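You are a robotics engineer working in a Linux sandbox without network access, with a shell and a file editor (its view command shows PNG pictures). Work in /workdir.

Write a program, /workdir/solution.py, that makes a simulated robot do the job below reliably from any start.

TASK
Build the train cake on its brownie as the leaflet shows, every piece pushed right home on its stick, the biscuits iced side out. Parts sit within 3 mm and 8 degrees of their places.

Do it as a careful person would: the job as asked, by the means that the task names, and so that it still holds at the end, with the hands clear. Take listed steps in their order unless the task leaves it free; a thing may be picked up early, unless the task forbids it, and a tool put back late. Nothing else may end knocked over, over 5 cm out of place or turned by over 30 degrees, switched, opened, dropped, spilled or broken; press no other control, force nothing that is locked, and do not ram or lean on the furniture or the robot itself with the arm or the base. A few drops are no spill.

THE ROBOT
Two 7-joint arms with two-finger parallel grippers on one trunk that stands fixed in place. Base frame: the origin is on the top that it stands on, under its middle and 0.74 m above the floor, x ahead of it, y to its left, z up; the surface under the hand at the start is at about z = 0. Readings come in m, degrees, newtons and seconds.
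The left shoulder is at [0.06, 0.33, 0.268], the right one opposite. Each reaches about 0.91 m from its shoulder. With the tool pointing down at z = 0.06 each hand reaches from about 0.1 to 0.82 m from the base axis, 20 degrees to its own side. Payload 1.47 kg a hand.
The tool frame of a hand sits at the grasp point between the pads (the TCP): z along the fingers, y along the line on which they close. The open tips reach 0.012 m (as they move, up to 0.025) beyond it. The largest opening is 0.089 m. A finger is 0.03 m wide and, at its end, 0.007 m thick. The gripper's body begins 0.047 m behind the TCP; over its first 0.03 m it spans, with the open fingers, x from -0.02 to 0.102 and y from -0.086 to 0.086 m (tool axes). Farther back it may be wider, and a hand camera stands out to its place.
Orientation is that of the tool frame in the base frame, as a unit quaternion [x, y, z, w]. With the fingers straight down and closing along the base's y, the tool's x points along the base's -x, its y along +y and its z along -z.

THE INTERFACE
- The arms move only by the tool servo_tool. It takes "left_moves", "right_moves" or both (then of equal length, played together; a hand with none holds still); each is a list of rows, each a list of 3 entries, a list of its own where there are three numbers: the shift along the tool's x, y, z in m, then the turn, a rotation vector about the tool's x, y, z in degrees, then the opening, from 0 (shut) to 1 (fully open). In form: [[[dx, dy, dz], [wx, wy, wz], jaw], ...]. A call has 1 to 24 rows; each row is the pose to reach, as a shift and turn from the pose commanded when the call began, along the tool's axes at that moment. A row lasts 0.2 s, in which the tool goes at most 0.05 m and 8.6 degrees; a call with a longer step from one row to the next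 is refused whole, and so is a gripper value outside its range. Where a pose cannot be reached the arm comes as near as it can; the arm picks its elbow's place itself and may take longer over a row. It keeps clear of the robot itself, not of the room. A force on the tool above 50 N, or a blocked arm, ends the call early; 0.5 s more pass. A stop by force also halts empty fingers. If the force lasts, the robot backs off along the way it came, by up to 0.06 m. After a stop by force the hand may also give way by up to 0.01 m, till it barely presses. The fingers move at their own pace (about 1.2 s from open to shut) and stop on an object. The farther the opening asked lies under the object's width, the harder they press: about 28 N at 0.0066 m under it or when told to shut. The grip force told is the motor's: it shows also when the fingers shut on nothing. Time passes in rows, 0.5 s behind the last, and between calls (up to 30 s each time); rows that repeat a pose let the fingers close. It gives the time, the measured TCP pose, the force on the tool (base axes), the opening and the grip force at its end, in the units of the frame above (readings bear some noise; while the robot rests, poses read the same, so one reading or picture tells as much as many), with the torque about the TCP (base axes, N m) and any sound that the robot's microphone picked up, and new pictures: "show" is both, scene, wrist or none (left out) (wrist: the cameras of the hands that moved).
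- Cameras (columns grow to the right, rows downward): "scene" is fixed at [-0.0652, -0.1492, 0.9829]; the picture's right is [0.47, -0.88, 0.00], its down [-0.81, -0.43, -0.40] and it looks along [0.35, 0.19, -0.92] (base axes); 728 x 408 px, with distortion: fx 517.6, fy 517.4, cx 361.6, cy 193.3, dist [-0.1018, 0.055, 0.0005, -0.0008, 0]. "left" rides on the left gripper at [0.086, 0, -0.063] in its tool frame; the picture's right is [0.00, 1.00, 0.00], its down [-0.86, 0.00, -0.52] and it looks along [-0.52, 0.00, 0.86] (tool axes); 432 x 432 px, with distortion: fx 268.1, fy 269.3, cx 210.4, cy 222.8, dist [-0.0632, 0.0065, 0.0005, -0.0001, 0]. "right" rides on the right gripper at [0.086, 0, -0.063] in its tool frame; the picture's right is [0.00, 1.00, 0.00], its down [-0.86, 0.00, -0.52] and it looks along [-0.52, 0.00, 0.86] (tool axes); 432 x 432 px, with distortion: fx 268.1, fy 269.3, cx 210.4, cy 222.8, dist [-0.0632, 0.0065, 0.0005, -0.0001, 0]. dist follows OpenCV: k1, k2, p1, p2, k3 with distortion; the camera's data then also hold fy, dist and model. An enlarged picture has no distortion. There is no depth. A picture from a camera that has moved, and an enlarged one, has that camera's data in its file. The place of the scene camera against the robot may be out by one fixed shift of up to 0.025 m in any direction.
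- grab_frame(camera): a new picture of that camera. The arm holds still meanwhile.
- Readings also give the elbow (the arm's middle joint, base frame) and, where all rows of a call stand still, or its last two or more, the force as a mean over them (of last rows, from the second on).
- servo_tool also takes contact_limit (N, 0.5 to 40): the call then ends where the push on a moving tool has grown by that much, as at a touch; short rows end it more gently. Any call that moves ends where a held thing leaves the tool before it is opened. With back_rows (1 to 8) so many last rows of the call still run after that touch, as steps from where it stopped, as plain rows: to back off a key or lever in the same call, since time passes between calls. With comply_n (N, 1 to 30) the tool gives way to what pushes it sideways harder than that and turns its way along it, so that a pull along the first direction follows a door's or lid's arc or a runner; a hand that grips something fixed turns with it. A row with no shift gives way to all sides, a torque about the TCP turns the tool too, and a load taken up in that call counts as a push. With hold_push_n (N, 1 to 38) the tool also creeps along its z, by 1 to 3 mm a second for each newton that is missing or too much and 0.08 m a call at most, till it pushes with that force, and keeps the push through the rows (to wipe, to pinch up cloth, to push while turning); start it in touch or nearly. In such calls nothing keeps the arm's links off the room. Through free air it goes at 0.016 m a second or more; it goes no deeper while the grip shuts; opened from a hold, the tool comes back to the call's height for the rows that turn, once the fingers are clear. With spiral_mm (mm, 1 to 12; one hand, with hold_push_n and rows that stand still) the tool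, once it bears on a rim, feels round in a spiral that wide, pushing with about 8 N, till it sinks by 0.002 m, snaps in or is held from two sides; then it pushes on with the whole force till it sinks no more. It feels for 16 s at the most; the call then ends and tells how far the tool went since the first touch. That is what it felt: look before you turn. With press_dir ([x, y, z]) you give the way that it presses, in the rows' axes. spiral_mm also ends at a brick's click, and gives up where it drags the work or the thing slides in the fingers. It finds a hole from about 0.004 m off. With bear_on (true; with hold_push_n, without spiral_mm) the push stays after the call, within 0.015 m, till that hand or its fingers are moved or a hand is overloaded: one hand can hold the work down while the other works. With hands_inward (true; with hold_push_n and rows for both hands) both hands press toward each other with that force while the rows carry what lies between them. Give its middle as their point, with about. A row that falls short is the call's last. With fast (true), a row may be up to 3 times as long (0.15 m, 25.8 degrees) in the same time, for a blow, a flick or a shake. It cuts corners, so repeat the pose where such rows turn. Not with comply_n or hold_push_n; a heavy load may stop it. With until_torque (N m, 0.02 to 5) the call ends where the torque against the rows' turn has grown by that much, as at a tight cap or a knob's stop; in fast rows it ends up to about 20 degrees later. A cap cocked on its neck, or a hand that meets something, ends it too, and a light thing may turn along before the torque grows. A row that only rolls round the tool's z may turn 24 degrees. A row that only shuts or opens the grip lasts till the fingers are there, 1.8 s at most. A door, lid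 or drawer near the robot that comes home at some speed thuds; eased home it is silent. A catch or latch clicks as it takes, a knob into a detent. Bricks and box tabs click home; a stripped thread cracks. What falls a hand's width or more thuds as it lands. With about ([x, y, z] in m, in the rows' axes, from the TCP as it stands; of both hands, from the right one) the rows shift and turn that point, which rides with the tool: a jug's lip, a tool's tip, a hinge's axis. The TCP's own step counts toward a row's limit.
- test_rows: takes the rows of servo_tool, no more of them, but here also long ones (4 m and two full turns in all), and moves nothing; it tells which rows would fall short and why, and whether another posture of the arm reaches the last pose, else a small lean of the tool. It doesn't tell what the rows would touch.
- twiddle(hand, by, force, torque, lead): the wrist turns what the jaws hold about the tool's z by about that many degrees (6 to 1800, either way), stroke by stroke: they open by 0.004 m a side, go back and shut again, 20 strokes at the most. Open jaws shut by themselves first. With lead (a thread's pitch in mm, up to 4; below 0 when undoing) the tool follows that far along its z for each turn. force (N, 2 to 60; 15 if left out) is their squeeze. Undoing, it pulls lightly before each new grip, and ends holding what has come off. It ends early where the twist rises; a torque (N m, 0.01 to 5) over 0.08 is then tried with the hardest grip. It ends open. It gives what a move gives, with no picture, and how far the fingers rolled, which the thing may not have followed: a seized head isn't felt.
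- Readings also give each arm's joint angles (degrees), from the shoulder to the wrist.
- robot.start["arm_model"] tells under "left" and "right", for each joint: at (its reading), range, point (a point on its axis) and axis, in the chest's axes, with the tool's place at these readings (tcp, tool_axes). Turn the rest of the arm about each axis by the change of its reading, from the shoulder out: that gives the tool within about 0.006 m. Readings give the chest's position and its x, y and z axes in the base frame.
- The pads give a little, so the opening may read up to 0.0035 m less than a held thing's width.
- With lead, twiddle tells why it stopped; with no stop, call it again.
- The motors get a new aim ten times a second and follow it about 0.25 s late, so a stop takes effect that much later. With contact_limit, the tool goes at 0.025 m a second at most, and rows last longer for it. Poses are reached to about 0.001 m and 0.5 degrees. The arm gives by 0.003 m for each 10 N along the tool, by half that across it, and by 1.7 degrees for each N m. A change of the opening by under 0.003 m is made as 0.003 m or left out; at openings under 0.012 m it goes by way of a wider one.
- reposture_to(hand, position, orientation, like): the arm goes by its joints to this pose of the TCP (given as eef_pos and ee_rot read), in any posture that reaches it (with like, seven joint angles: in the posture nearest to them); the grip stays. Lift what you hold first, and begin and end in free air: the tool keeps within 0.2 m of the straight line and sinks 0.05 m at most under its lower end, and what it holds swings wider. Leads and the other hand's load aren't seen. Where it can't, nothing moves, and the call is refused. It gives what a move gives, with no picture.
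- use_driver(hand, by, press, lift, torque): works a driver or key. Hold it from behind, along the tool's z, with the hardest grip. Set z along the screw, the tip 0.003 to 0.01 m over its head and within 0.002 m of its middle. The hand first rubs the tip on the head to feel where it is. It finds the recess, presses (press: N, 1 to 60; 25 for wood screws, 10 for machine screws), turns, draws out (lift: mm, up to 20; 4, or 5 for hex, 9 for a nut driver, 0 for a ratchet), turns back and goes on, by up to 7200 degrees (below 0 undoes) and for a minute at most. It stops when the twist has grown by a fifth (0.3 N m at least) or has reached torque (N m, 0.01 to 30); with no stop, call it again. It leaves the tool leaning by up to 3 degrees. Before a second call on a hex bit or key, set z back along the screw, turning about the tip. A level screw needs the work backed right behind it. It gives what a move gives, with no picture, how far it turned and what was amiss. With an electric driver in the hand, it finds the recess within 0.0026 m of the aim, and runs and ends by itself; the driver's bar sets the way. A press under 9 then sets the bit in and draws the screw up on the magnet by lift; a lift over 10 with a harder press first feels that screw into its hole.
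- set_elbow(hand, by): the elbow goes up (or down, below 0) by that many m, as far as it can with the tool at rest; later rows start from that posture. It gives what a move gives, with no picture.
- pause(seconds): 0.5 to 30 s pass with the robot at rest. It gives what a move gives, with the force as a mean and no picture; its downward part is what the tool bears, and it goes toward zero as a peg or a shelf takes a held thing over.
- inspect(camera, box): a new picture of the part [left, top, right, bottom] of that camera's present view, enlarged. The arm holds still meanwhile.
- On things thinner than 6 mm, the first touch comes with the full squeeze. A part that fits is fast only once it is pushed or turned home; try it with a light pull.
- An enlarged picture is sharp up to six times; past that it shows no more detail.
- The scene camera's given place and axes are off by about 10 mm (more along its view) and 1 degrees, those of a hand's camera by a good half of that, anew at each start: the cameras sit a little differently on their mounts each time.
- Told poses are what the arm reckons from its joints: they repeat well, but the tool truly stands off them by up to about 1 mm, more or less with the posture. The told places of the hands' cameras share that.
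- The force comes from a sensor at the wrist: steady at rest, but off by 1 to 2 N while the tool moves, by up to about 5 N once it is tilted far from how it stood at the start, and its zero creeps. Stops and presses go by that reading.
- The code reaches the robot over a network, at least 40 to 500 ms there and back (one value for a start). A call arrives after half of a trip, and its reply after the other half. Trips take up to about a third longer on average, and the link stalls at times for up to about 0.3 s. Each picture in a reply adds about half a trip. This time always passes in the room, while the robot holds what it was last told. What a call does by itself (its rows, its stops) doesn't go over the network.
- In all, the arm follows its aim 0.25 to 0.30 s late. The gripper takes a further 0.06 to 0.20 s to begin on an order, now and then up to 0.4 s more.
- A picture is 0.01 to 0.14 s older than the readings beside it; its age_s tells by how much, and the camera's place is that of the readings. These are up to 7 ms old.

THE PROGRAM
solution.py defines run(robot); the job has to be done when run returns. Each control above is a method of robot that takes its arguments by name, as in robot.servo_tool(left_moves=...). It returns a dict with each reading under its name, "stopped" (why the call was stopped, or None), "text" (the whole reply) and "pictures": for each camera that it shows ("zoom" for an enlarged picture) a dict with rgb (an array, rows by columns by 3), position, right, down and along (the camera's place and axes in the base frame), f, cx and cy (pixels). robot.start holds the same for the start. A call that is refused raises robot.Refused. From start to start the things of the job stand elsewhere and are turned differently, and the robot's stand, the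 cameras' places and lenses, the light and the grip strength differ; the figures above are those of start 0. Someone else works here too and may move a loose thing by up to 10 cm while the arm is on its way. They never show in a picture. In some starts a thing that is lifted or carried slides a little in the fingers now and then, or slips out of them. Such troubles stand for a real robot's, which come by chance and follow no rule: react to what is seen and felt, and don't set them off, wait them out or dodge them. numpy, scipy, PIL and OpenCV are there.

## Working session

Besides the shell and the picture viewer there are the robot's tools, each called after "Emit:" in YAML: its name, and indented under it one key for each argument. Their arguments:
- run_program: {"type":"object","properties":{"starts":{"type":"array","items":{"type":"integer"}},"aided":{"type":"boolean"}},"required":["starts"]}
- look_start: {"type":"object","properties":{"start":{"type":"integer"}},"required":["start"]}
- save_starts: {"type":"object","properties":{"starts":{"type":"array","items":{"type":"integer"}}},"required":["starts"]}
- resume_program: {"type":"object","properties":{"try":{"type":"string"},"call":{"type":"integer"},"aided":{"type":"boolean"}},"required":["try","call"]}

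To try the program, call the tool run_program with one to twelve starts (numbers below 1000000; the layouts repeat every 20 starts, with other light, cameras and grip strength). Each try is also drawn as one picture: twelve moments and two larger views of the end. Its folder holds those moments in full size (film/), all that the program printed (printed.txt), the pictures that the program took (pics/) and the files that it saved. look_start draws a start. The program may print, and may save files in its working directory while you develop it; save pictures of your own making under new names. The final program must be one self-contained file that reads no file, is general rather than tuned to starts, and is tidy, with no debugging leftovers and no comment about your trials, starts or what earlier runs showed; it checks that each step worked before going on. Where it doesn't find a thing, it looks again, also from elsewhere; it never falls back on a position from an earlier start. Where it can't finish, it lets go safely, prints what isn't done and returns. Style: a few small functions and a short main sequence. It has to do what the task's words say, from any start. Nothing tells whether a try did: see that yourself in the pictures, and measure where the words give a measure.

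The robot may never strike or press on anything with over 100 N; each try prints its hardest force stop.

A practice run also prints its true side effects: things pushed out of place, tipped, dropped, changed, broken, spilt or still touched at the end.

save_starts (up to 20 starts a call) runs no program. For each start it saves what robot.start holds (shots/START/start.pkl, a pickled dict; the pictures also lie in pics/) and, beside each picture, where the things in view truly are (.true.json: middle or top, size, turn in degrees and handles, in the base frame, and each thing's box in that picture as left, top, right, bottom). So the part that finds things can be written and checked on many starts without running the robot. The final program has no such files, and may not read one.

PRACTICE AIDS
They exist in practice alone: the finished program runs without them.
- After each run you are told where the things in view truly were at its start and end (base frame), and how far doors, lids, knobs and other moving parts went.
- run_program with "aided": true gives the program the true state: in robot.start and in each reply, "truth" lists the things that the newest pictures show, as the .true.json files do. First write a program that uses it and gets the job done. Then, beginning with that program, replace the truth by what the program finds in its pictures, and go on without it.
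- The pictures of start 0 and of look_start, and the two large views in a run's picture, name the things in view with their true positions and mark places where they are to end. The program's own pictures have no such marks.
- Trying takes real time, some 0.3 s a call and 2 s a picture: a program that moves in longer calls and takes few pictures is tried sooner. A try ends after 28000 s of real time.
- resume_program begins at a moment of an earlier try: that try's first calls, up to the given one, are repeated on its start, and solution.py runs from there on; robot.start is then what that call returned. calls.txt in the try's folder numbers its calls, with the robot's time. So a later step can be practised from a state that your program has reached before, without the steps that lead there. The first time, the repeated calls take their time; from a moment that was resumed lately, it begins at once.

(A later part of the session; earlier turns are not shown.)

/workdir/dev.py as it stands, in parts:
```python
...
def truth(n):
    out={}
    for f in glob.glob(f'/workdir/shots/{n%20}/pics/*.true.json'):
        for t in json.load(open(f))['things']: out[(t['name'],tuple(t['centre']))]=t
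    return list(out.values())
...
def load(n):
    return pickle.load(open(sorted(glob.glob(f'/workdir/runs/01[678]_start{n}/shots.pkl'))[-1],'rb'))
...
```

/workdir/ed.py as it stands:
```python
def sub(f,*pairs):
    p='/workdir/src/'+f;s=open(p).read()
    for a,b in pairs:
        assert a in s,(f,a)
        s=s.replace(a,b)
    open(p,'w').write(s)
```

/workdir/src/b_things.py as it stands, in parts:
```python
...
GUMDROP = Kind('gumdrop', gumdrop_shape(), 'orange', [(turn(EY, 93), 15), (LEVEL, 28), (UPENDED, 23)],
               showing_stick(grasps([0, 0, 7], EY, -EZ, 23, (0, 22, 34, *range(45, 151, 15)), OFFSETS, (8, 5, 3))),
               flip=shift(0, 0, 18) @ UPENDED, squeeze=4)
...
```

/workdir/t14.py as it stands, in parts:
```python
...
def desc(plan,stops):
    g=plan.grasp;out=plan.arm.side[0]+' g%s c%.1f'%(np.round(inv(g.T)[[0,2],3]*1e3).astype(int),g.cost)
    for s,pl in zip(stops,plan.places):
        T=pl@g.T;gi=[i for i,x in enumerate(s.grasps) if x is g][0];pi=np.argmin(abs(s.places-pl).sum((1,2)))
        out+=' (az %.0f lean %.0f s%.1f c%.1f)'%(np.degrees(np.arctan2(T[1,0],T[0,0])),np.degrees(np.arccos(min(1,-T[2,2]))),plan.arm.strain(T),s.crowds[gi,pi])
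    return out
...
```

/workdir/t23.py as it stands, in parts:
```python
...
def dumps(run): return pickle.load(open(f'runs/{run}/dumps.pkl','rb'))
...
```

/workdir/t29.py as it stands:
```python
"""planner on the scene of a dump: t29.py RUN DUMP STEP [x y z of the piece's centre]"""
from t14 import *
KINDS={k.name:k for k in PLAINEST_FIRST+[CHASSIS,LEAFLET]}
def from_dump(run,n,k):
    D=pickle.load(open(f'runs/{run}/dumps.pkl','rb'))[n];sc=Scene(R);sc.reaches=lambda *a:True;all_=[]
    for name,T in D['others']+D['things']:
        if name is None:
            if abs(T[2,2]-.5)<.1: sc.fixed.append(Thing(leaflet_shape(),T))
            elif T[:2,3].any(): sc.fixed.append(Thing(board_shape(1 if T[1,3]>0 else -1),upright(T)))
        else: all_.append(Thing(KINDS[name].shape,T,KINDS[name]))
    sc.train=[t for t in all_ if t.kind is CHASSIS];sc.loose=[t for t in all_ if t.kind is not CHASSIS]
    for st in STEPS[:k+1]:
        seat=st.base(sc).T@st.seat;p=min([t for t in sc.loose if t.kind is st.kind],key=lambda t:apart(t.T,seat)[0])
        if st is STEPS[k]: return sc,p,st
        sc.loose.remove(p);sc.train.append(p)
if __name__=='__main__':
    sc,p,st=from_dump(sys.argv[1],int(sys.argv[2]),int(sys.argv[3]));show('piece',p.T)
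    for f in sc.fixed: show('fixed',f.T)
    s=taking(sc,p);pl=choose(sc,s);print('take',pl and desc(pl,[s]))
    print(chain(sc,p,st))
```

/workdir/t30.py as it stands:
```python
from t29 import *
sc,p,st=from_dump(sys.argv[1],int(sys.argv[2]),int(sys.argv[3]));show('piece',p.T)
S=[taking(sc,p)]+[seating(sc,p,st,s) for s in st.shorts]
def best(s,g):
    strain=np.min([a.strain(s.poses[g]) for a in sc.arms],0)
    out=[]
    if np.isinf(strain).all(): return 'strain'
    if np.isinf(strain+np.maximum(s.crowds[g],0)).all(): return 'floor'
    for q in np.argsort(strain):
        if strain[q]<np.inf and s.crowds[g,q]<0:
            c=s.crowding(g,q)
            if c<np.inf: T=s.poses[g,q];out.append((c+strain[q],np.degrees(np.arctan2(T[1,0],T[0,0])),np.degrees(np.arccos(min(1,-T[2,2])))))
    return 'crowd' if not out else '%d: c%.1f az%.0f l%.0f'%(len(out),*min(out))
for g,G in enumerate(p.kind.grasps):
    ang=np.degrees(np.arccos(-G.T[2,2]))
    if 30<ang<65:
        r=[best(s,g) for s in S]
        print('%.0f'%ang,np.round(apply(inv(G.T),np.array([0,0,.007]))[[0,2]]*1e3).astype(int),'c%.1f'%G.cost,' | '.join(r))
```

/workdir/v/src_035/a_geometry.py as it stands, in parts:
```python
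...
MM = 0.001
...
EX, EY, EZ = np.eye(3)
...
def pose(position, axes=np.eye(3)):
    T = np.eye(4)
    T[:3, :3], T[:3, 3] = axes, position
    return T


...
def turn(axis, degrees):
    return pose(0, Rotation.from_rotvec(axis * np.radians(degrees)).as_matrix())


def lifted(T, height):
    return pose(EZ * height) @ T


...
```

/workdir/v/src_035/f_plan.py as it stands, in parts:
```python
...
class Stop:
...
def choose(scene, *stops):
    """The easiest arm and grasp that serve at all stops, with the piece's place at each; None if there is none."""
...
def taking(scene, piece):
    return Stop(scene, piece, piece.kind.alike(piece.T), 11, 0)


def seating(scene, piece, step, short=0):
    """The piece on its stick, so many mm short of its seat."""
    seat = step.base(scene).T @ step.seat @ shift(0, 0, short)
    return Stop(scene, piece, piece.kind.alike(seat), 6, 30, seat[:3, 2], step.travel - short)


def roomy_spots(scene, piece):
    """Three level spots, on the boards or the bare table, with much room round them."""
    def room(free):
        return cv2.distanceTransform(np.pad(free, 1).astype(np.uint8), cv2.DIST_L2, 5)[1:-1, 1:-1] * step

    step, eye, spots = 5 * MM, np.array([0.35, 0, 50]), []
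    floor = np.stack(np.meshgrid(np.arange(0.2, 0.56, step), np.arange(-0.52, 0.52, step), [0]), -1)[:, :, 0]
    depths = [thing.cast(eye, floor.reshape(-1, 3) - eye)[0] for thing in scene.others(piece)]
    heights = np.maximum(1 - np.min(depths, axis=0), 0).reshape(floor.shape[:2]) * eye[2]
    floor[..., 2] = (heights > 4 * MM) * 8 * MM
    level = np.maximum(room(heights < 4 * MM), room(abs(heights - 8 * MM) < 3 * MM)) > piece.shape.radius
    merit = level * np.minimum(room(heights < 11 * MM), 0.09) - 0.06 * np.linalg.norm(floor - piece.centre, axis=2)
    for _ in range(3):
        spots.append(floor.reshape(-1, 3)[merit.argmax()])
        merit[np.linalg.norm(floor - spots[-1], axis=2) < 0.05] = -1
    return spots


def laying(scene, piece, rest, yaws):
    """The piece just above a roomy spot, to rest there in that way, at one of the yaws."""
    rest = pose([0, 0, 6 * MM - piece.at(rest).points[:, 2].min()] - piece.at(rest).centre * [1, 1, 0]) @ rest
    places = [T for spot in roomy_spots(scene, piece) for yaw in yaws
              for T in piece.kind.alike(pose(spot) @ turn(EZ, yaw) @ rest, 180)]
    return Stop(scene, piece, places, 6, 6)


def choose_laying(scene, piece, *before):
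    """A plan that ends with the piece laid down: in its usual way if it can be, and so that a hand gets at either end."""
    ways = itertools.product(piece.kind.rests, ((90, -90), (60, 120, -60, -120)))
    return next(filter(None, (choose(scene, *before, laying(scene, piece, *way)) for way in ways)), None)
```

```bash
cd /workdir && export OMP_NUM_THREADS=1 OPENBLAS_NUM_THREADS=1 && cat > t31.py <<'E'
from t29 import *
for n in (5,14,17,0,8): print([t for t in truth(n) if 'gum' in t['name']][0])
for run in ('035_start57','035_start65','035_start69','035_start54','034_start34','034_start37','035_start40'):
    D=pickle.load(open(f'runs/{run}/dumps.pkl','rb'));last=None
    for n,d in D.items():
        for name,T in d['others']+d['things']:
            if name=='gumdrop' and T[2,3]<.035 and (last is None or abs(T-last).max()>1e-6): last=T;print(run,n,T[:3,3]*1e3,'tilt %.0f'%np.degrees(np.arccos(T[2,2])),'close' if d['things'][0][0]=='gumdrop' else '')
E
python t31.py | cut -c1-260; grep -h "plan\|grip\|in hand\|felt\|seated dome" <(sed -n '/===== dome/,/===== funnel/p' runs/035_start57/log.txt runs/035_start65/log.txt) | cut -c1-200
```

```text
{'name': 'gumdrop dome', 'centre': [0.507, -0.358, 0.011], 'size': [0.023, 0.023, 0.04], 'yaw': 114.0, 'tilt': 93, 'foot_top_z': [-0.003, 0.025]}
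{'name': 'gumdrop dome', 'centre': [0.388, -0.215, 0.019], 'size': [0.023, 0.023, 0.04], 'yaw': 1.0, 'tilt': 93, 'foot_top_z': [0.005, 0.033]}
{'name': 'gumdrop dome', 'centre': [0.49, -0.299, 0.011], 'size': [0.023, 0.023, 0.04], 'yaw': 156.0, 'tilt': 93, 'foot_top_z': [-0.003, 0.025], 'box': [-1, 141, 26, 163]}
{'name': 'gumdrop dome', 'centre': [0.375, -0.309, 0.028], 'size': [0.023, 0.023, 0.04], 'yaw': 13.0, 'tilt': 0, 'foot_top_z': [0.008, 0.048]}
{'name': 'gumdrop dome', 'centre': [0.351, -0.415, 0.032], 'size': [0.023, 0.023, 0.04], 'yaw': -94.0, 'tilt': 0, 'foot_top_z': [0.012, 0.052]}
035_start57 1 [ 491.45 -298.72   11.33] tilt 93 
035_start57 83 [ 490.24 -298.9     9.73] tilt 94 close
035_start65 1 [ 506.58 -358.06   10.75] tilt 94 
035_start65 84 [ 507.17 -359.07   10.16] tilt 94 close
035_start69 91 [ 359.59 -135.     26.88] tilt 0 close
035_start69 92 [ 316.51 -158.33   17.98] tilt 93 close
035_start69 94 [ 289.97 -209.32   18.64] tilt 95 close
035_start69 96 [ 300.41 -204.64   18.89] tilt 94 close
035_start69 98 [ 300.02 -203.99   18.55] tilt 96 close
035_start69 100 [ 300.49 -203.9    18.63] tilt 94 close
035_start69 102 [ 300.21 -204.88   18.63] tilt 94 close
035_start69 104 [ 300.52 -204.75   18.57] tilt 94 close
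035_start54 1 [ 386.75 -214.86   15.62] tilt 85 
034_start34 1 [ 377.2  -220.06   20.01] tilt 87 
034_start34 83 [ 386.73 -215.98   20.59] tilt 92 close
034_start34 94 [245.57 -59.46  14.66] tilt 107 close
034_start34 107 [ 295.31 -140.31   20.21] tilt 92 close
034_start34 109 [ 295.56 -146.02   20.01] tilt 91 close
034_start34 121 [ 293.43 -173.08   17.31] tilt 1 close
034_start34 134 [195.39 -72.2   12.85] tilt 94 close
034_start34 136 [ 294.31 -141.67   20.42] tilt 92 close
034_start34 138 [ 294.96 -142.67   20.53] tilt 92 close
034_start37 1 [ 489.24 -298.41   12.32] tilt 96 
034_start37 85 [ 488.47 -298.74   11.13] tilt 93 close
035_start40 1 [ 373.33 -309.12   27.53] tilt 4 
035_start40 82 [ 373.35 -309.47   26.18] tilt 0 close
1322 no plan 2 484
1328 plan right 13.23 grasp 2.06 strain [3.9 3.9] crowd [0.5 2.9] checks 424 <[479.3 -312.2 31.5] az 51 lean 48 to -129> <[315.6 -2.4 133.3] az 98 lean 45 to 98>
1341   grip 4 21.70 5.20
1345   in hand 0.97 1 @[-4.6 0.4 26.4] d<[-0.1 0.4 -0.9] [-0.6 -1.4 0.6]> 5.30
1345 no plan 1 23
1345 plan right 6.25 grasp 0 strain [3.7] crowd [2.6] checks 23 <[315.4 -2.7 133.3] az 99 lean 43 to 97>
1357   in hand 0.98 1 @[-3.8 0.8 25.4] d<[0.8 0.3 -1.0] [0.1 -0.2 -0.1]> 5.60
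1361   in hand 0.99 1 @[-3.5 0.9 24.7] d<[0.3 0.1 -0.7] [-0.0 0.4 0.1]> 5.10
1371   felt to 14
1372   in hand 0.99 1 @[-3.3 0.7 24.9] d<[0.2 -0.2 0.1] [-0.0 0.1 0.0]> 4.90
1375   felt to 12
1381   seated dome 0.90 1 <[-0.1 0.4 -0.0] [-0.4 0.0 -0.0]>
1331 no plan 2 490
1337 plan right 12.06 grasp 2.06 strain [3.7 4.1] crowd [0.4 1.8] checks 427 <[490.0 -361.0 31.9] az 9 lean 48 to -171> <[323.8 13.9 131.8] az 95 lean 45 to 95>
1349   grip 4 21.70 6.20
1353   in hand 0.99 1 @[-5.0 0.9 26.6] d<[-0.5 0.9 -0.1] [-1.0 -1.3 0.9]> 5.80
1353 no plan 1 23
1354 plan right 5.40 grasp 0 strain [3.9] crowd [1.5] checks 22 <[323.2 14.1 131.7] az 96 lean 44 to 93>
1364   in hand 0.92 1 @[-4.9 1.0 26.6] d<[0.1 0.1 -0.0] [0.1 0.1 -0.1]> 5.40
1369   in hand 0.97 1 @[-4.6 0.9 26.3] d<[0.4 -0.1 -0.2] [0.0 -0.0 -0.0]> 5.20
1385   felt to 14
1385   in hand 0.96 1 @[-4.8 0.9 26.7] d<[-0.3 -0.0 0.4] [0.1 0.0 -0.1]> 5.50
1389   felt to 12
1395   seated dome 0.82 5 <[-0.0 0.1 0.2] [-0.3 1.6 -0.0]>
```

```bash
cd /workdir && export OMP_NUM_THREADS=1 OPENBLAS_NUM_THREADS=1 && python - <<'E'
from ed import sub
sub('b_things.py',("OFFSETS, (8, 5, 3))),","OFFSETS, (8, 5, 3, 1.5))),"))
sub('f_plan.py',("""    merit = level * np.minimum(room(heights < 11 * MM), 0.09) - 0.06 * np.linalg.norm(floor - piece.centre, axis=2)
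    for _ in range(3):
        spots.append(floor.reshape(-1, 3)[merit.argmax()])
        merit[np.linalg.norm(floor - spots[-1], axis=2) < 0.05] = -1
    return spots""","""    merit = level * np.minimum(room(heights < 11 * MM), 0.09) - 0.06 * np.linalg.norm(floor - piece.centre, axis=2)
    for _ in range(3):
        merit[np.linalg.norm(floor - spots[-1], axis=2) < 0.05] = -1
        spots.append(floor.reshape(-1, 3)[merit.argmax()])
    return spots[1:]"""),("np.array([0.35, 0, 50]), []","np.array([0.35, 0, 50]), [piece.centre]"),
("Three level spots, on the boards or the bare table, with much room round them.","Three new level spots for a piece, on the boards or the bare table, with much room round them."))
E
python t30.py 035_start69 94 10 | grep -v '^.. .* floor\| crowd | .* | '; python t29.py 035_start69 94 10 | tail -1
cat > t32.py <<'E'
"""lying gumdrop, estimated low and tilted, in the scenes of real runs"""
from t29 import *
rng=np.random.default_rng(int(sys.argv[1]))
for run in sys.argv[2:]:
    log=open(f'runs/{run}/log.txt').read();n=int(re.findall(r'\(d(\d+)\)',log.split('===== dome')[0])[-1]) if (re:=__import__('re')) else 0
    for k in range(2):
        sc,p,st=from_dump(run,n,10);t=time.time()
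        spot=roomy_spots(sc,p)[rng.integers(3)];p.T=pose(spot+[0,0,.0098])@turn(EZ,rng.uniform(0,360))@turn(EY,95)
        out=[]
        for _ in range(4):
            start=taking(sc,p)
            if plan:=choose(sc,start,e:=seating(sc,p,st)) or choose(sc,start,e:=seating(sc,p,st,12)): out.append('SEAT '+desc(plan,(start,e)));break
            if not (plan:=choose_laying(sc,p,start)): out.append('STUCK');break
            p.T=lifted(plan.places[1],-.0075);out.append('lay')
        print(run,*out,'%.0fs'%(time.time()-t),flush=True)
E
(python t32.py 1 035_start{40,41,42,43,44,47} 034_start{31,32,33} > v/a.txt 2>&1 & python t32.py 2 035_start{55,57,65,68,69} 034_start{36,38,39,46} > v/b.txt 2>&1; wait); cat v/a.txt v/b.txt
```

```text
piece [ 289.97 -209.32   18.64] [-179.61  -85.11  -89.22]
45 [-5 23] c2.2 1: c6.9 az91 l50 | crowd | 8: c4.3 az152 l45
45 [-9 20] c1.4 1: c5.9 az91 l50 | crowd | crowd
45 [-9 22] c2.1 1: c5.1 az91 l50 | crowd | crowd
45 [-9 23] c2.8 1: c4.8 az91 l50 | crowd | 1: c6.4 az92 l45
60 [-5 22] c1.5 1: c4.0 az91 l35 | crowd | crowd
60 [-5 23] c2.2 1: c3.0 az91 l35 | crowd | crowd
60 [-9 20] c1.4 1: c3.4 az91 l35 | crowd | crowd
60 [-9 22] c2.1 1: c2.6 az91 l35 | crowd | crowd
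60 [-9 23] c2.8 1: c2.4 az91 l35 | crowd | crowd
['SEAT short 12 r g[ 0 28] c2.2 (az 91 lean 50 s4.5 c2.4) (az 152 lean 45 s3.6 c0.8)']
035_start40 lay SEAT r g[-5 29] c2.8 (az 90 lean 59 s7.2 c0.4) (az 153 lean 34 s2.1 c0.8) 10s
035_start40 lay SEAT r g[ 0 28] c2.2 (az -90 lean 48 s4.3 c1.9) (az 153 lean 45 s3.6 c1.0) 13s
035_start41 lay SEAT r g[-5 28] c2.1 (az 90 lean 59 s6.3 c0.9) (az -178 lean 34 s2.5 c0.5) 11s
035_start41 SEAT l g[-5 29] c2.8 (az -28 lean 61 s6.6 c0.7) (az -178 lean 34 s2.4 c0.2) 9s
035_start42 SEAT r g[-4 28] c2.8 (az -33 lean 50 s4.2 c0.6) (az 103 lean 45 s3.9 c1.5) 6s
035_start42 lay SEAT r g[-4 28] c2.8 (az 90 lean 48 s4.2 c0.3) (az 103 lean 45 s3.9 c1.5) 10s
035_start43 SEAT r g[-4 28] c2.8 (az 91 lean 50 s4.5 c0.6) (az 89 lean 45 s4.1 c1.7) 4s
035_start43 SEAT r g[ 1 27] c2.2 (az 14 lean 35 s2.0 c1.4) (az 14 lean 60 s6.6 c10.4) 5s
035_start44 SEAT r g[-5 29] c2.8 (az 104 lean 61 s6.8 c0.7) (az -177 lean 34 s2.3 c0.2) 4s
035_start44 SEAT l g[-4 27] c2.1 (az -71 lean 50 s4.3 c1.6) (az 93 lean 45 s4.3 c1.5) 5s
035_start47 lay lay lay lay 19s
035_start47 SEAT l g[-4 28] c2.8 (az -35 lean 50 s4.2 c0.6) (az 104 lean 45 s4.1 c1.9) 4s
034_start31 lay lay lay lay 30s
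034_start31 lay SEAT r g[-5 29] c2.8 (az 90 lean 59 s5.7 c0.4) (az 158 lean 34 s2.2 c0.7) 12s
034_start32 lay SEAT r g[-5 29] c2.8 (az 90 lean 59 s6.4 c0.5) (az -178 lean 34 s2.2 c0.6) 11s
034_start32 lay lay SEAT r g[-5 29] c2.8 (az 90 lean 59 s6.5 c0.4) (az -178 lean 34 s2.2 c0.6) 14s
034_start33 SEAT r g[-5 29] c2.8 (az 81 lean 61 s7.4 c0.7) (az 157 lean 34 s2.2 c0.7) 4s
034_start33 SEAT r g[-4 28] c2.8 (az 15 lean 50 s7.5 c0.6) (az 97 lean 45 s4.1 c2.6) 4s
035_start55 lay SEAT r g[ 0 28] c2.2 (az 90 lean 48 s3.9 c1.9) (az 168 lean 45 s3.7 c0.6) 12s
035_start55 SEAT r g[-4 27] c2.1 (az 113 lean 50 s4.6 c1.1) (az 93 lean 45 s4.6 c1.7) 5s
035_start57 SEAT r g[-5 29] c2.8 (az 36 lean 61 s6.1 c0.7) (az 173 lean 34 s2.2 c0.5) 6s
035_start57 SEAT r g[-4 27] c2.1 (az 82 lean 50 s4.4 c1.1) (az 98 lean 45 s3.9 c2.9) 8s
035_start65 lay lay SEAT r g[-4 27] c2.1 (az 90 lean 48 s4.2 c0.5) (az 95 lean 45 s4.1 c1.8) 22s
035_start65 SEAT r g[-4 28] c2.8 (az -81 lean 50 s4.4 c0.6) (az 95 lean 45 s4.1 c1.5) 4s
035_start68 lay SEAT r g[ 0 28] c2.2 (az 90 lean 48 s4.7 c1.9) (az 139 lean 45 s3.4 c1.1) 10s
035_start68 lay SEAT r g[-5 29] c2.8 (az 90 lean 59 s6.4 c0.4) (az 124 lean 34 s2.0 c0.8) 10s
035_start69 SEAT r g[-4 28] c2.8 (az 61 lean 50 s4.1 c0.6) (az 92 lean 45 s4.1 c2.3) 5s
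035_start69 lay SEAT r g[ 0 28] c2.2 (az 90 lean 48 s4.1 c1.9) (az 152 lean 45 s3.6 c0.8) 18s
034_start36 lay SEAT r g[ 0 28] c2.2 (az 90 lean 48 s4.3 c1.9) (az 153 lean 44 s3.4 c1.0) 15s
034_start36 SEAT r g[-4 28] c2.8 (az 66 lean 50 s4.2 c0.6) (az 108 lean 45 s3.8 c2.5) 7s
034_start38 SEAT l g[ 1 27] c2.2 (az -113 lean 35 s3.1 c1.4) (az -176 lean 60 s6.3 c10.0) 4s
034_start38 SEAT r g[-4 28] c2.8 (az -55 lean 50 s4.3 c0.6) (az 94 lean 45 s3.6 c1.2) 5s
034_start39 lay SEAT r g[ 0 28] c2.2 (az 90 lean 48 s4.0 c1.9) (az 166 lean 45 s3.6 c0.6) 10s
034_start39 SEAT r g[-4 28] c2.8 (az 99 lean 50 s4.6 c0.6) (az -105 lean 44 s5.4 c2.3) 4s
034_start46 SEAT r g[-5 29] c2.8 (az 153 lean 61 s8.9 c0.7) (az 120 lean 32 s2.1 c0.5) 4s
034_start46 lay SEAT r g[-5 29] c2.8 (az 90 lean 59 s5.9 c0.4) (az 120 lean 32 s2.1 c0.5) 13s
```

```bash
cd /workdir && export OMP_NUM_THREADS=1 OPENBLAS_NUM_THREADS=1 && cat > t33.py <<'E'
"""map of where a lying gumdrop has a direct plan"""
from t29 import *
import re
for run in sys.argv[1:]:
    log=open(f'runs/{run}/log.txt').read();n=int(re.findall(r'\(d(\d+)\)',log.split('===== dome')[0])[-1])
    sc,p,st=from_dump(run,n,10);e=seating(sc,p,st,12);print(run,sc.train[0].centre*1e3,[f.T[:2,3]*1e3 for f in sc.fixed[1:]])
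    for rep in range(2):
        for spot in roomy_spots(sc,p):
            out=[]
            for yaw in (90,-90,60,120,-60,-120,0,180):
                p.T=pose(spot+[0,0,.0098])@turn(EZ,yaw)@turn(EY,94)
                plan=choose(sc,taking(sc,p),e);out.append('%d%s'%(yaw,plan.arm.side[0].upper() if plan else '-'))
            print(spot*1e3,*out,flush=True)
E
(python t33.py 035_start47 035_start69 > v/a.txt 2>&1 & python t33.py 034_start31 035_start65 > v/b.txt 2>&1; wait); cat v/a.txt v/b.txt
```

```text
035_start47 [329.    58.75  68.4 ] [array([497.86,  87.83]), array([ 328.61, -182.43]), array([313.45, 316.21])]
[ 415. -165.    8.] 90- -90R 60- 120- -60R -120R 0- 180R
[ 365. -160.    8.] 90- -90R 60- 120L -60R -120R 0- 180L
[ 415. -115.    8.] 90- -90R 60- 120- -60R -120R 0- 180R
[ 370. -135.    8.] 90- -90R 60- 120L -60R -120R 0- 180R
[ 415. -165.    8.] 90- -90R 60- 120- -60R -120R 0- 180R
[ 475. -195.    0.] 90- -90R 60- 120L -60R -120R 0- 180R
035_start69 [259.11   9.92  68.55] [array([441.61,  -0.95]), array([ 273.03, -230.4 ]), array([282.92, 254.25])]
[ 345. -170.    8.] 90- -90R 60- 120- -60R -120R 0- 180L
[ 295. -185.    8.] 90- -90R 60- 120L -60R -120- 0- 180L
[ 360. -220.    8.] 90- -90R 60- 120- -60R -120R 0- 180-
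[ 315. -200.    8.] 90- -90R 60L 120L -60R -120- 0- 180-
[ 360. -170.    8.] 90- -90R 60- 120- -60R -120R 0- 180L
[ 445. -300.    0.] 90- -90R 60- 120- -60R -120R 0- 180-
034_start31 [261.41  64.13  66.58] [array([454.59,  71.12]), array([ 273.19, -170.98]), array([275.63, 315.3 ])]
[ 300. -140.    8.] 90- -90- 60- 120- -60- -120- 0- 180L
[ 350. -150.    8.] 90- -90- 60- 120- -60- -120- 0- 180L
[290. -90.   8.] 90- -90R 60- 120- -60R -120- 0- 180-
[ 310. -135.    8.] 90- -90- 60- 120- -60- -120- 0- 180L
[340. -90.   8.] 90- -90R 60- 120- -60R -120- 0- 180-
[ 360. -140.    8.] 90- -90- 60- 120- -60- -120- 0- 180R
035_start65 [323.34  -6.5   68.22] [array([508.87, -26.79]), array([ 324.49, -264.99]), array([325.01, 228.42])]
[ 470. -435.    0.] 90R -90R 60- 120R -60R -120R 0- 180R
[ 410. -245.    8.] 90L -90R 60- 120L -60R -120R 0- 180-
[ 360. -240.    8.] 90- -90R 60- 120L -60R -120R 0- 180-
[ 380. -195.    8.] 90- -90R 60- 120- -60R -120R 0- 180-
[ 410. -240.    8.] 90- -90R 60- 120- -60R -120R 0- 180-
[ 340. -165.    8.] 90- -90R 60- 120- -60R -120R 0- 180L
```

```bash
cd /workdir && export OMP_NUM_THREADS=1 OPENBLAS_NUM_THREADS=1 && python - <<'E'
from ed import sub
sub('f_plan.py',("""    merit = level * np.minimum(room(heights < 11 * MM), 0.09) - 0.06 * np.linalg.norm(floor - piece.centre, axis=2)
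""","""    clear = np.minimum(room(heights < 11 * MM), 0.08)
    lane = np.where(floor[..., 1] > 0, np.roll(clear, -20, 0), np.roll(clear, 20, 0))  # for a hand that leans outward
    merit = level * (clear + piece.kind.pegged * np.minimum(lane, clear)) - 0.06 * np.linalg.norm(floor - piece.centre, axis=2)
"""),
("turn(EZ, yaw) @ rest, 180)]","turn(EZ, np.sign(spot[1] + 1e-9) * yaw) @ rest, 180)]"),
("to rest there in that way, at one of the yaws.","to rest there in that way, at one of the yaws (90 is outward)."),
("in its usual way if it can be, and so that a hand gets at either end.","in its usual way and with its top outward, if it can be."),
("((90, -90), (60, 120, -60, -120))","([90], [60, 120], [-90, -60, -120])"))
E
(python t32.py 1 035_start{40,41,42,43,44,47} 034_start{31,32,33} > v/a.txt 2>&1 & python t32.py 2 035_start{55,57,65,68,69} 034_start{36,38,39,46} > v/b.txt 2>&1; wait); cat v/a.txt v/b.txt | grep lay
```

```text
035_start40 lay SEAT r g[-5 29] c2.8 (az 90 lean 59 s6.9 c0.4) (az 153 lean 34 s2.1 c0.8) 9s
035_start40 lay SEAT r g[-5 29] c2.8 (az 90 lean 59 s5.8 c0.4) (az 153 lean 34 s2.1 c0.8) 11s
035_start41 lay SEAT r g[-5 28] c2.1 (az 90 lean 59 s6.2 c0.6) (az -178 lean 34 s2.5 c0.5) 11s
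035_start43 lay SEAT l g[-5 28] c2.1 (az -90 lean 59 s5.8 c0.6) (az 14 lean 34 s2.1 c0.7) 18s
035_start44 lay SEAT l g[-5 28] c2.1 (az -90 lean 59 s6.5 c0.6) (az -177 lean 34 s2.2 c0.5) 18s
035_start44 lay SEAT r g[-5 28] c2.1 (az 90 lean 59 s6.8 c0.6) (az -177 lean 34 s2.3 c0.5) 13s
035_start47 lay SEAT r g[-5 28] c2.1 (az 90 lean 59 s7.0 c0.6) (az 178 lean 34 s2.4 c0.6) 9s
034_start31 lay SEAT r g[-5 29] c2.8 (az 90 lean 59 s7.3 c0.4) (az 158 lean 34 s2.2 c0.7) 9s
034_start32 lay SEAT r g[ 0 28] c2.2 (az 90 lean 48 s4.8 c1.9) (az 138 lean 44 s3.3 c1.0) 8s
034_start32 lay SEAT l g[-5 29] c2.8 (az -90 lean 59 s5.7 c0.4) (az -178 lean 34 s2.3 c0.6) 7s
034_start33 lay SEAT r g[-5 29] c2.8 (az 90 lean 59 s6.6 c0.4) (az 157 lean 34 s2.2 c0.7) 10s
035_start57 lay SEAT l g[-5 28] c2.1 (az -90 lean 59 s5.8 c0.6) (az -172 lean 34 s2.3 c0.6) 10s
035_start65 lay SEAT r g[-5 29] c2.8 (az 90 lean 59 s6.0 c0.4) (az 170 lean 34 s2.2 c0.4) 11s
035_start68 lay SEAT l g[-5 29] c2.8 (az -90 lean 59 s6.1 c0.4) (az -162 lean 34 s2.3 c0.7) 9s
035_start68 lay SEAT r g[-5 29] c2.8 (az 90 lean 59 s6.3 c0.4) (az 124 lean 34 s2.0 c0.8) 11s
034_start36 lay SEAT r g[-5 29] c2.8 (az 90 lean 59 s6.7 c0.4) (az 123 lean 33 s2.2 c0.6) 12s
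034_start39 lay SEAT r g[-5 28] c2.1 (az 90 lean 59 s6.5 c0.6) (az -180 lean 34 s2.4 c0.6) 10s
```

```bash
cd /workdir && for s in 41 43; do echo "## $s"; sed -n '/===== left buffer/,/===== boiler [0-9]/p' runs/035_start$s/log.txt | grep -v 'flips\|confirm brow' | cut -c1-200 | head -$((s==41?34:62)); done
```

```text
## 41
 793 ===== left buffer 479.70 412.70
 809   recheck ring sweet 0.85 @[244.3 -395.6 34.8] d<[-0.7 0.2 -1.4] [0.0 -6.0 2.8]>
 809   confirm cab 0.63 @[310.1 -203.2 43.6] d<[-0.4 1.4 1.4] [0.7 -0.8 -0.2]>
 809   confirm roof 0.65 @[438.3 -268.6 20.0] d<[0.6 0.4 -0.6] [0.2 -0.2 -0.0]>
 809   confirm chocolate biscuit 0.46 @[318.4 -395.4 39.9] d<[-1.0 0.3 -0.1] [0.0 1.2 -0.4]>
 809   confirm gumdrop 0.88 @[291.0 -269.7 28.5] d<[-0.8 1.2 -0.3] [-0.9 -0.5 0.1]>
 809   confirm ring sweet 0.44 @[244.3 -395.9 34.8] d<[0.0 -0.3 -0.1] [0.0 0.1 0.8]>
 815 plan right 5.91 grasp 3.47 strain [0.0 0.9] crowd [0.7 0.8] checks 580 <[256.4 -395.6 55.7] az 0 lean 0 to 0> <[211.0 -90.1 59.8] az -180 lean 0 to 0>
 819   confirm ring sweet 0.90 @[244.6 -395.9 34.9] d<[0.3 -0.3 0.1] [-0.0 0.1 -0.0]>
 821   confirm ring sweet 0.84 @[244.7 -396.2 34.8] d<[0.4 -0.6 -0.0] [-0.0 -0.0 -0.0]>
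     (d041)
 827   grip 4.50 21.10 22.10
 832   in hand 0.81 12 @[-11.9 0.4 21.3] d<[-0.2 0.4 0.4] [0.0 0.3 0.1]> 21.20
     (d042)
 833 plan right 1.78 grasp 0 strain [0.9] crowd [0.8] checks 9 <[211.0 -90.5 60.2] az -180 lean 0 to -40>
 849   in hand 0.91 1 @[-10.4 -0.2 20.3] d<[1.5 -0.5 -1.0] [0.0 -1.5 -0.3]> 21.00
     (d043)
 850   base 0.61 @[312.6 -69.5 68.6] d<[-1.2 -1.2 -0.5] [-0.4 -0.2 -0.3]>
     (d044)
 854   in hand 0.91 7 @[-14.8 -0.6 23.1] d<[-4.4 -0.4 2.9] [0.0 -1.9 -0.3]> 20.70
     (d045)
 855   base 0.61 @[313.1 -69.5 68.6] d<[0.7 -0.1 -0.0] [-0.1 -0.1 -0.0]>
     (d046)
 860     out 21.40 push 0.10 side [-0.0 0.1 0.1] g 20.80 [0.1 -0.9 0.2]
 862     out 18.40 push 0.10 side [0.0 0.2 -0.1] g 21.30 [-0.2 -0.4 0.1]
 864     out 15.40 push 0.30 side [0.0 0.4 -0.2] g 21.00 [0.2 -0.3 -0.3]
 867     out 12.40 push 2.31 side [0.0 -0.3 -1.8] g 21.00 [0.2 -0.6 -0.9]
 869     out 12.40 push 2.01 side [0.0 -0.3 -2.4] g 21.60 [0.3 -0.5 -0.4]
 873     out 3.00 push 1.51 side [0.0 -0.0 -1.6] g 21.00 [-0.3 -0.6 -0.5]
 876     out 1.50 push -0.10 side [0.0 -0.4 -0.9] g 20.90 [0.5 -0.5 -0.3]
 877     out 0.00 push 0.00 side [0.0 -0.0 -0.2] g 20.70 [-0.1 -0.6 -0.5]
 880     out -1.50 push 0.10 side [0.0 0.1 -0.2] g 21.40 [-0.1 -0.2 -0.6]
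 884     out -3 push 0.30 side [0.0 -0.8 -0.4] g 20.50 [0.2 -0.4 -0.6]
 884   felt to -3
## 43
 855 ===== left buffer 510.00 292.90
 872   recheck ring sweet 0.68 @[262.3 -315.8 36.8] d<[0.9 -1.1 1.8] [0.3 -2.9 -2.1]>
 872   confirm cab 0.64 @[338.3 -115.8 42.1] d<[-1.3 0.5 -0.4] [1.2 0.8 3.7]>
 872   confirm roof 0.71 @[355.3 -232.0 18.5] d<[0.4 -0.6 -1.3] [-0.9 0.7 -0.3]>
 872   confirm chocolate biscuit 0.54 @[336.7 -309.2 39.1] d<[1.0 -1.7 -0.1] [0.3 -3.3 2.1]>
 872   confirm gumdrop 0.47 @[432.5 -273.4 29.0] d<[0.4 1.1 -0.3] [-0.2 -0.1 -0.0]>
 872   confirm ring sweet 0.52 @[262.2 -313.3 35.9] d<[-0.1 2.5 -0.9] [0.2 -1.6 1.0]>
 876 plan right 4.85 grasp 3.47 strain [0.0 0.4] crowd [0.1 0.8] checks 344 <[275.5 -314.3 56.9] az 6 lean 4 to 6> <[334.8 65.3 60.2] az 7 lean 0 to 7>
 880   confirm ring sweet 0.82 @[262.6 -313.6 36.6] d<[0.3 2.3 -0.2] [0.0 -0.7 -1.0]>
 882   confirm ring sweet 0.81 @[263.5 -313.6 36.2] d<[1.2 2.2 -0.6] [-0.0 -0.0 -0.4]>
     (d041)
 888   grip 4.50 21.70 16.30
 892   in hand 0.72 12 @[-12.0 -0.2 20.7] d<[0.1 -0.2 -0.5] [-0.0 2.4 -0.1]> 16.00
     (d042)
 893 plan right 1.21 grasp 0 strain [0.5] crowd [0.8] checks 4 <[335.6 65.3 59.5] az 7 lean 2 to 10>
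 907   in hand 0.80 12 @[-11.3 -0.4 20.5] d<[0.7 -0.3 -0.2] [-0.0 0.9 -0.1]> 16.20
     (d043)
 909   base 0.59 @[235.5 31.8 69.2] d<[0.4 -0.0 -0.7] [0.1 0.1 -0.1]>
     (d044)
 913   in hand 0.86 12 @[-7.7 -0.5 18.0] d<[3.5 -0.1 -2.6] [-0.0 1.7 -0.4]> 16.30
     (d045)
 915   base 0.56 @[235.3 32.3 68.9] d<[-0.3 0.5 -0.4] [0.0 0.1 -0.4]>
     (d046)
 924     out 21.40 push 1.01 side [-0.1 0.9 0.4] g 16.50 [0.4 -0.1 0.8]
 928     out 18.40 push 0.60 side [0.1 -0.9 1.8] g 16.20 [0.8 0.1 0.6]
 932     out 15.40 push 0.09 side [-0.2 1.6 -1.8] g 16.20 [0.3 -0.4 0.4]
 936     out 12.40 push 3.08 side [-0.1 0.4 -1.5] g 16.00 [2.3 -0.5 0.7]
 939     out 12.40 push 1.88 side [0.0 -0.3 0.2] g 16.10 [1.7 -0.0 0.2]
 943     out 3.00 push 0.72 side [-0.1 1.0 0.8] g 16.50 [0.8 0.2 0.4]
 947     out 1.50 push 2.64 side [-0.1 1.0 -1.1] g 17.10 [1.9 -0.4 0.3]
 947   felt to 1.50
 953   base 0.42 @[231.5 30.9 68.4] d<[-3.9 -1.4 -0.5] [0.0 -0.0 1.2]>
     (d047)
 955   seated left buffer 0.57 5 <[0.1 0.0 -4.2] [0.7 -1.2 -0.0]>
     (d048)
 972   base 0.73 @[223.3 29.9 69.9] d<[-8.1 -0.9 1.5] [0.1 -0.1 -0.2]>
     (d049)
 972   seated left buffer 0.86 5 <[1.0 0.0 -10.6] [1.1 -9.0 -0.0]>
     (d050)
 978 plan left 3.02 grasp 2.07 strain [0.2] crowd [0.8] checks 715 <[322.7 64.4 53.2] az 8 lean 0 to 8>
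 982   confirm ring sweet 0.58 @[322.2 64.3 39.1] d<[1.0 0.1 -0.1] [-0.0 0.2 -0.3]>
 985   confirm ring sweet 0.54 @[322.9 64.6 38.8] d<[1.7 0.4 -0.5] [-0.1 0.5 -0.2]>
     (d051)
 994   grip 4.50 21.10 16.00
1000     out 7.57 push 3.28 side [0.0 -0.3 -0.1] g 16.50 [1.2 0.8 0.5]
1000   felt to 7.57
1004   base 0.68 @[221.9 30.7 69.6] d<[-1.5 0.8 -0.3] [0.0 0.1 0.3]>
     (d052)
1005   seated left buffer 0.81 5 <[0.2 -0.1 -10.9] [-0.1 -4.3 0.0]>
     (d053)
1018   base 0.74 @[222.1 30.2 69.8] d<[0.3 -0.4 0.2] [0.1 -0.1 0.2]>
     (d054)
1018   seated left buffer 0.93 4 <[0.8 -0.1 -10.0] [1.0 -8.6 -0.0]>
     (d055)
1023 plan left 3.02 grasp 2.07 strain [0.2] crowd [0.8] checks 715 <[321.2 65.6 53.2] az 8 lean 0 to 8>
1027   confirm ring sweet 0.61 @[319.6 65.6 39.2] d<[0.4 0.3 -0.1] [-0.0 0.2 -0.3]>
1029   confirm ring sweet 0.63 @[320.2 65.7 39.0] d<[1.0 0.4 -0.3] [-0.1 0.6 0.1]>
     (d056)
1037   grip 4.50 21.10 16.30
1043     out 7.02 push 2.80 side [-0.1 0.5 -0.3] g 16.20 [0.9 0.1 0.4]
1047     out 4.02 push 3.51 side [-0.2 1.2 -0.5] g 16.30 [1.4 0.4 0.4]
1047   felt to 4.02
```

```bash
cd /workdir && cat ih.py ihl.py; for s in 68 69; do sed -n '/===== left buffer/,/===== boiler [0-9]/p' runs/035_start$s/log.txt | grep -v 'flips\|confirm\|(d\| out ' | cut -c1-200 | head -22; done
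```

```text
"""collect in-hand views of gumdrop/funnel"""
from rp import *
out=[]
for d in sorted(glob.glob('runs/0[23]*_start*')):
    if not os.path.exists(d+'/dumps.pkl') or d[5:8] in('027','028','029','031','032','033'): continue
    D=pickle.load(open(d+'/dumps.pkl','rb'));L=open(d+'/log.txt').read().split('\n')
    J=[(f,json.load(open(f))) for f in sorted(glob.glob(d+'/pics/*zoom.json'),key=lambda f:int(os.path.basename(f).split('_')[0]))]
    k=0;seq=0;n0=len(out)
    for i,l in enumerate(L):
        if '  grip' in l: seq+=1
        m=re.match(r'\s+\(d(\d+)\)',l)
        if not m: continue
        n=int(m[1]);x=D.get(n)
        if x is None or 'eye' not in x: continue
        hit=[j for j in range(k,len(J)) if abs(J[j][1]['f']-x['f'])<.01 and np.abs(np.array(J[j][1]['position'])-x['told'][:3,3]).max()<1e-6]
        if not hit: continue
        k=hit[0]
        if 'in hand' in L[i-1] and x['things'][0][0] in('gumdrop','funnel'):
            out.append(dict(run=d[5:],n=n,seq=seq,file=J[k][0][:-5]+'.png',line=L[i-1],prev=L[i-2],**x))
    print(d,len(out)-n0)
pickle.dump(out,open('v/ih.pkl','wb'))
from rp import *
DATA=pickle.load(open('v/ih.pkl','rb'))
KINDS={k.name:k for k in PLAINEST_FIRST+[CHASSIS]}
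def mk(x):
    Th,w=x['hand'];v=View(pic(x['file']),x['eye'],x['balance'],[Thing(hand_shape(w),Th)])
    k=KINDS[x['things'][0][0]]
    return v,Thing(k.shape,x['things'][0][1],k),Th
def desc(t,Th):
    H=inv(Th)@t.T;z=H[:3,2]
    return np.r_[H[:3,3]*1e3,np.degrees(np.arctan2(-z[0],-z[2])),np.degrees(np.arcsin(z[1])),apply(H,-.02*EZ)*1e3]
 830 ===== left buffer 453.90 390.90
 843   recheck ring sweet 0.72 @[196.6 -398.4 35.3] d<[1.6 1.7 0.9] [-0.6 -9.8 -1.6]>
 852 no plan 2 1854
 860 plan right 4.54 grasp 2.21 strain [0.4 0.7] crowd [1.0 0.2] checks 244 <[193.1 -398.2 58.0] az -4 lean 16 to -4> <[151.2 -111.3 59.9] az 4 lean 21 to -45>
 871   grip 4.50 21.10 15.90
 875   in hand 0.85 12 @[9.6 0.0 22.2] d<[-0.0 0.0 1.0] [-0.1 -1.4 -0.2]> 16.40
 876 no plan 1 12
 876 plan right 0.75 grasp 0 strain [0.6] crowd [0.1] checks 5 <[150.9 -111.5 61.0] az 3 lean 20 to -48>
 887   in hand 0.92 9 @[9.2 -0.0 21.8] d<[-0.4 -0.0 -0.4] [0.0 2.9 -0.1]> 16.50
 888   base 0.95 @[255.8 -84.8 67.9] d<[-0.1 0.2 -1.4] [-0.2 0.2 -0.1]>
 893   in hand 0.74 12 @[5.2 0.0 24.3] d<[-4.0 0.0 2.5] [0.0 -26.0 0.0]> 16.30
 894   base 0.91 @[255.8 -84.3 68.0] d<[-0.0 0.5 0.1] [-0.0 -0.0 0.3]>
 895 TROUBLE the arm fell short
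 897 plan right 0.44 grasp 0 strain [0.4] crowd [0.0] checks 3 <[455.1 -420.9 40.1] az -90 lean 9 to 88>
 920   felt to -1.50
 936   recheck ring sweet 0.66 @[453.9 -441.8 10.3] d<[-0.5 -11.3 1.7] [-0.6 -0.1 2.2]>
 941 plan right 4.61 grasp 2.77 strain [0.3 0.1] crowd [0.7 0.8] checks 448 <[453.5 -429.7 28.2] az -88 lean 0 to 92> <[152.7 -105.0 54.9] az -0 lean 0 to 180>
 951   grip 4.50 21.10 16.80
 955   in hand 0.79 12 @[12.7 0.2 18.1] d<[0.1 0.2 -0.1] [-0.0 -0.3 0.3]> 16.10
 956 plan right 0.86 grasp 0 strain [0.1] crowd [0.8] checks 4 <[151.8 -104.8 55.0] az -0 lean 1 to -167>
 970   in hand 0.94 1 @[12.7 -0.3 17.7] d<[-0.1 -0.6 -0.4] [0.0 -0.2 -0.1]> 16.30
 971   base 0.95 @[255.8 -84.5 67.7] d<[-0.3 -0.3 -0.3] [-0.1 0.3 0.0]>
 889 ===== left buffer 496.00 440.40
 905   recheck ring sweet 0.82 @[185.2 -301.5 34.6] d<[0.3 0.1 0.7] [-0.0 -0.3 -0.1]>
 912 plan right 9.64 grasp 3.47 strain [3.0 0.3] crowd [2.0 0.8] checks 1018 <[198.3 -297.7 54.5] az -7 lean 15 to 78> <[153.4 2.4 60.4] az 172 lean 0 to 172>
 924   grip 4.50 21.90 17.20
 928   in hand 0.77 12 @[-12.0 0.0 21.2] d<[0.2 0.0 0.3] [0.0 1.2 0.1]> 17.30
 928 plan right 2.86 grasp 0 strain [0.8] crowd [2.1] checks 11 <[153.6 7.7 59.7] az 172 lean 15 to 88>
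 941   in hand 0.83 12 @[-12.9 -0.5 21.2] d<[-0.9 -0.5 -0.1] [-0.0 -0.9 -0.3]> 16.50
 942   base 0.63 @[258.7 9.0 68.1] d<[0.6 0.1 -2.0] [-0.2 -0.2 0.2]>
 944 TROUBLE the arm fell short
 945 plan right 0.06 grasp 0 strain [0.0] crowd [0.0] checks 3 <[284.5 -433.1 38.0] az -90 lean 1 to -85>
 968   felt to 0.00
 983   recheck ring sweet 0.66 @[282.7 -421.3 10.2] d<[-3.1 -1.6 -0.1] [0.2 -0.0 -0.2]>
 989 plan right 4.54 grasp 2.77 strain [0.1 0.2] crowd [0.7 0.8] checks 624 <[282.7 -409.4 28.2] az -90 lean 0 to -90> <[153.8 2.1 55.1] az -8 lean 0 to 172>
 999   grip 4.50 21.30 16.50
1003   in hand 0.74 12 @[11.6 -0.1 17.5] d<[-0.2 -0.1 -0.2] [-0.0 0.7 -0.0]> 16.30
1003 plan right 1.44 grasp 0 strain [0.2] crowd [1.3] checks 7 <[154.4 2.0 54.8] az -8 lean 0 to -24>
1015   in hand 0.95 1 @[11.9 0.3 16.8] d<[0.3 0.4 -0.7] [0.0 -0.6 0.3]> 16.40
1016   base 0.95 @[257.3 9.5 67.9] d<[-1.7 0.6 -0.2] [0.0 0.2 0.2]>
1020   in hand 0.86 12 @[12.1 0.1 17.1] d<[0.2 -0.2 0.3] [0.0 -0.3 -0.1]> 16.40
1021   base 0.99 @[257.4 9.7 67.7] d<[0.1 0.2 -0.2] [-0.0 0.0 -0.0]>
1039   felt to -1.50
1043   base 0.95 @[258.1 9.3 67.9] d<[0.5 -0.4 0.2] [-0.0 0.1 -0.0]>
```

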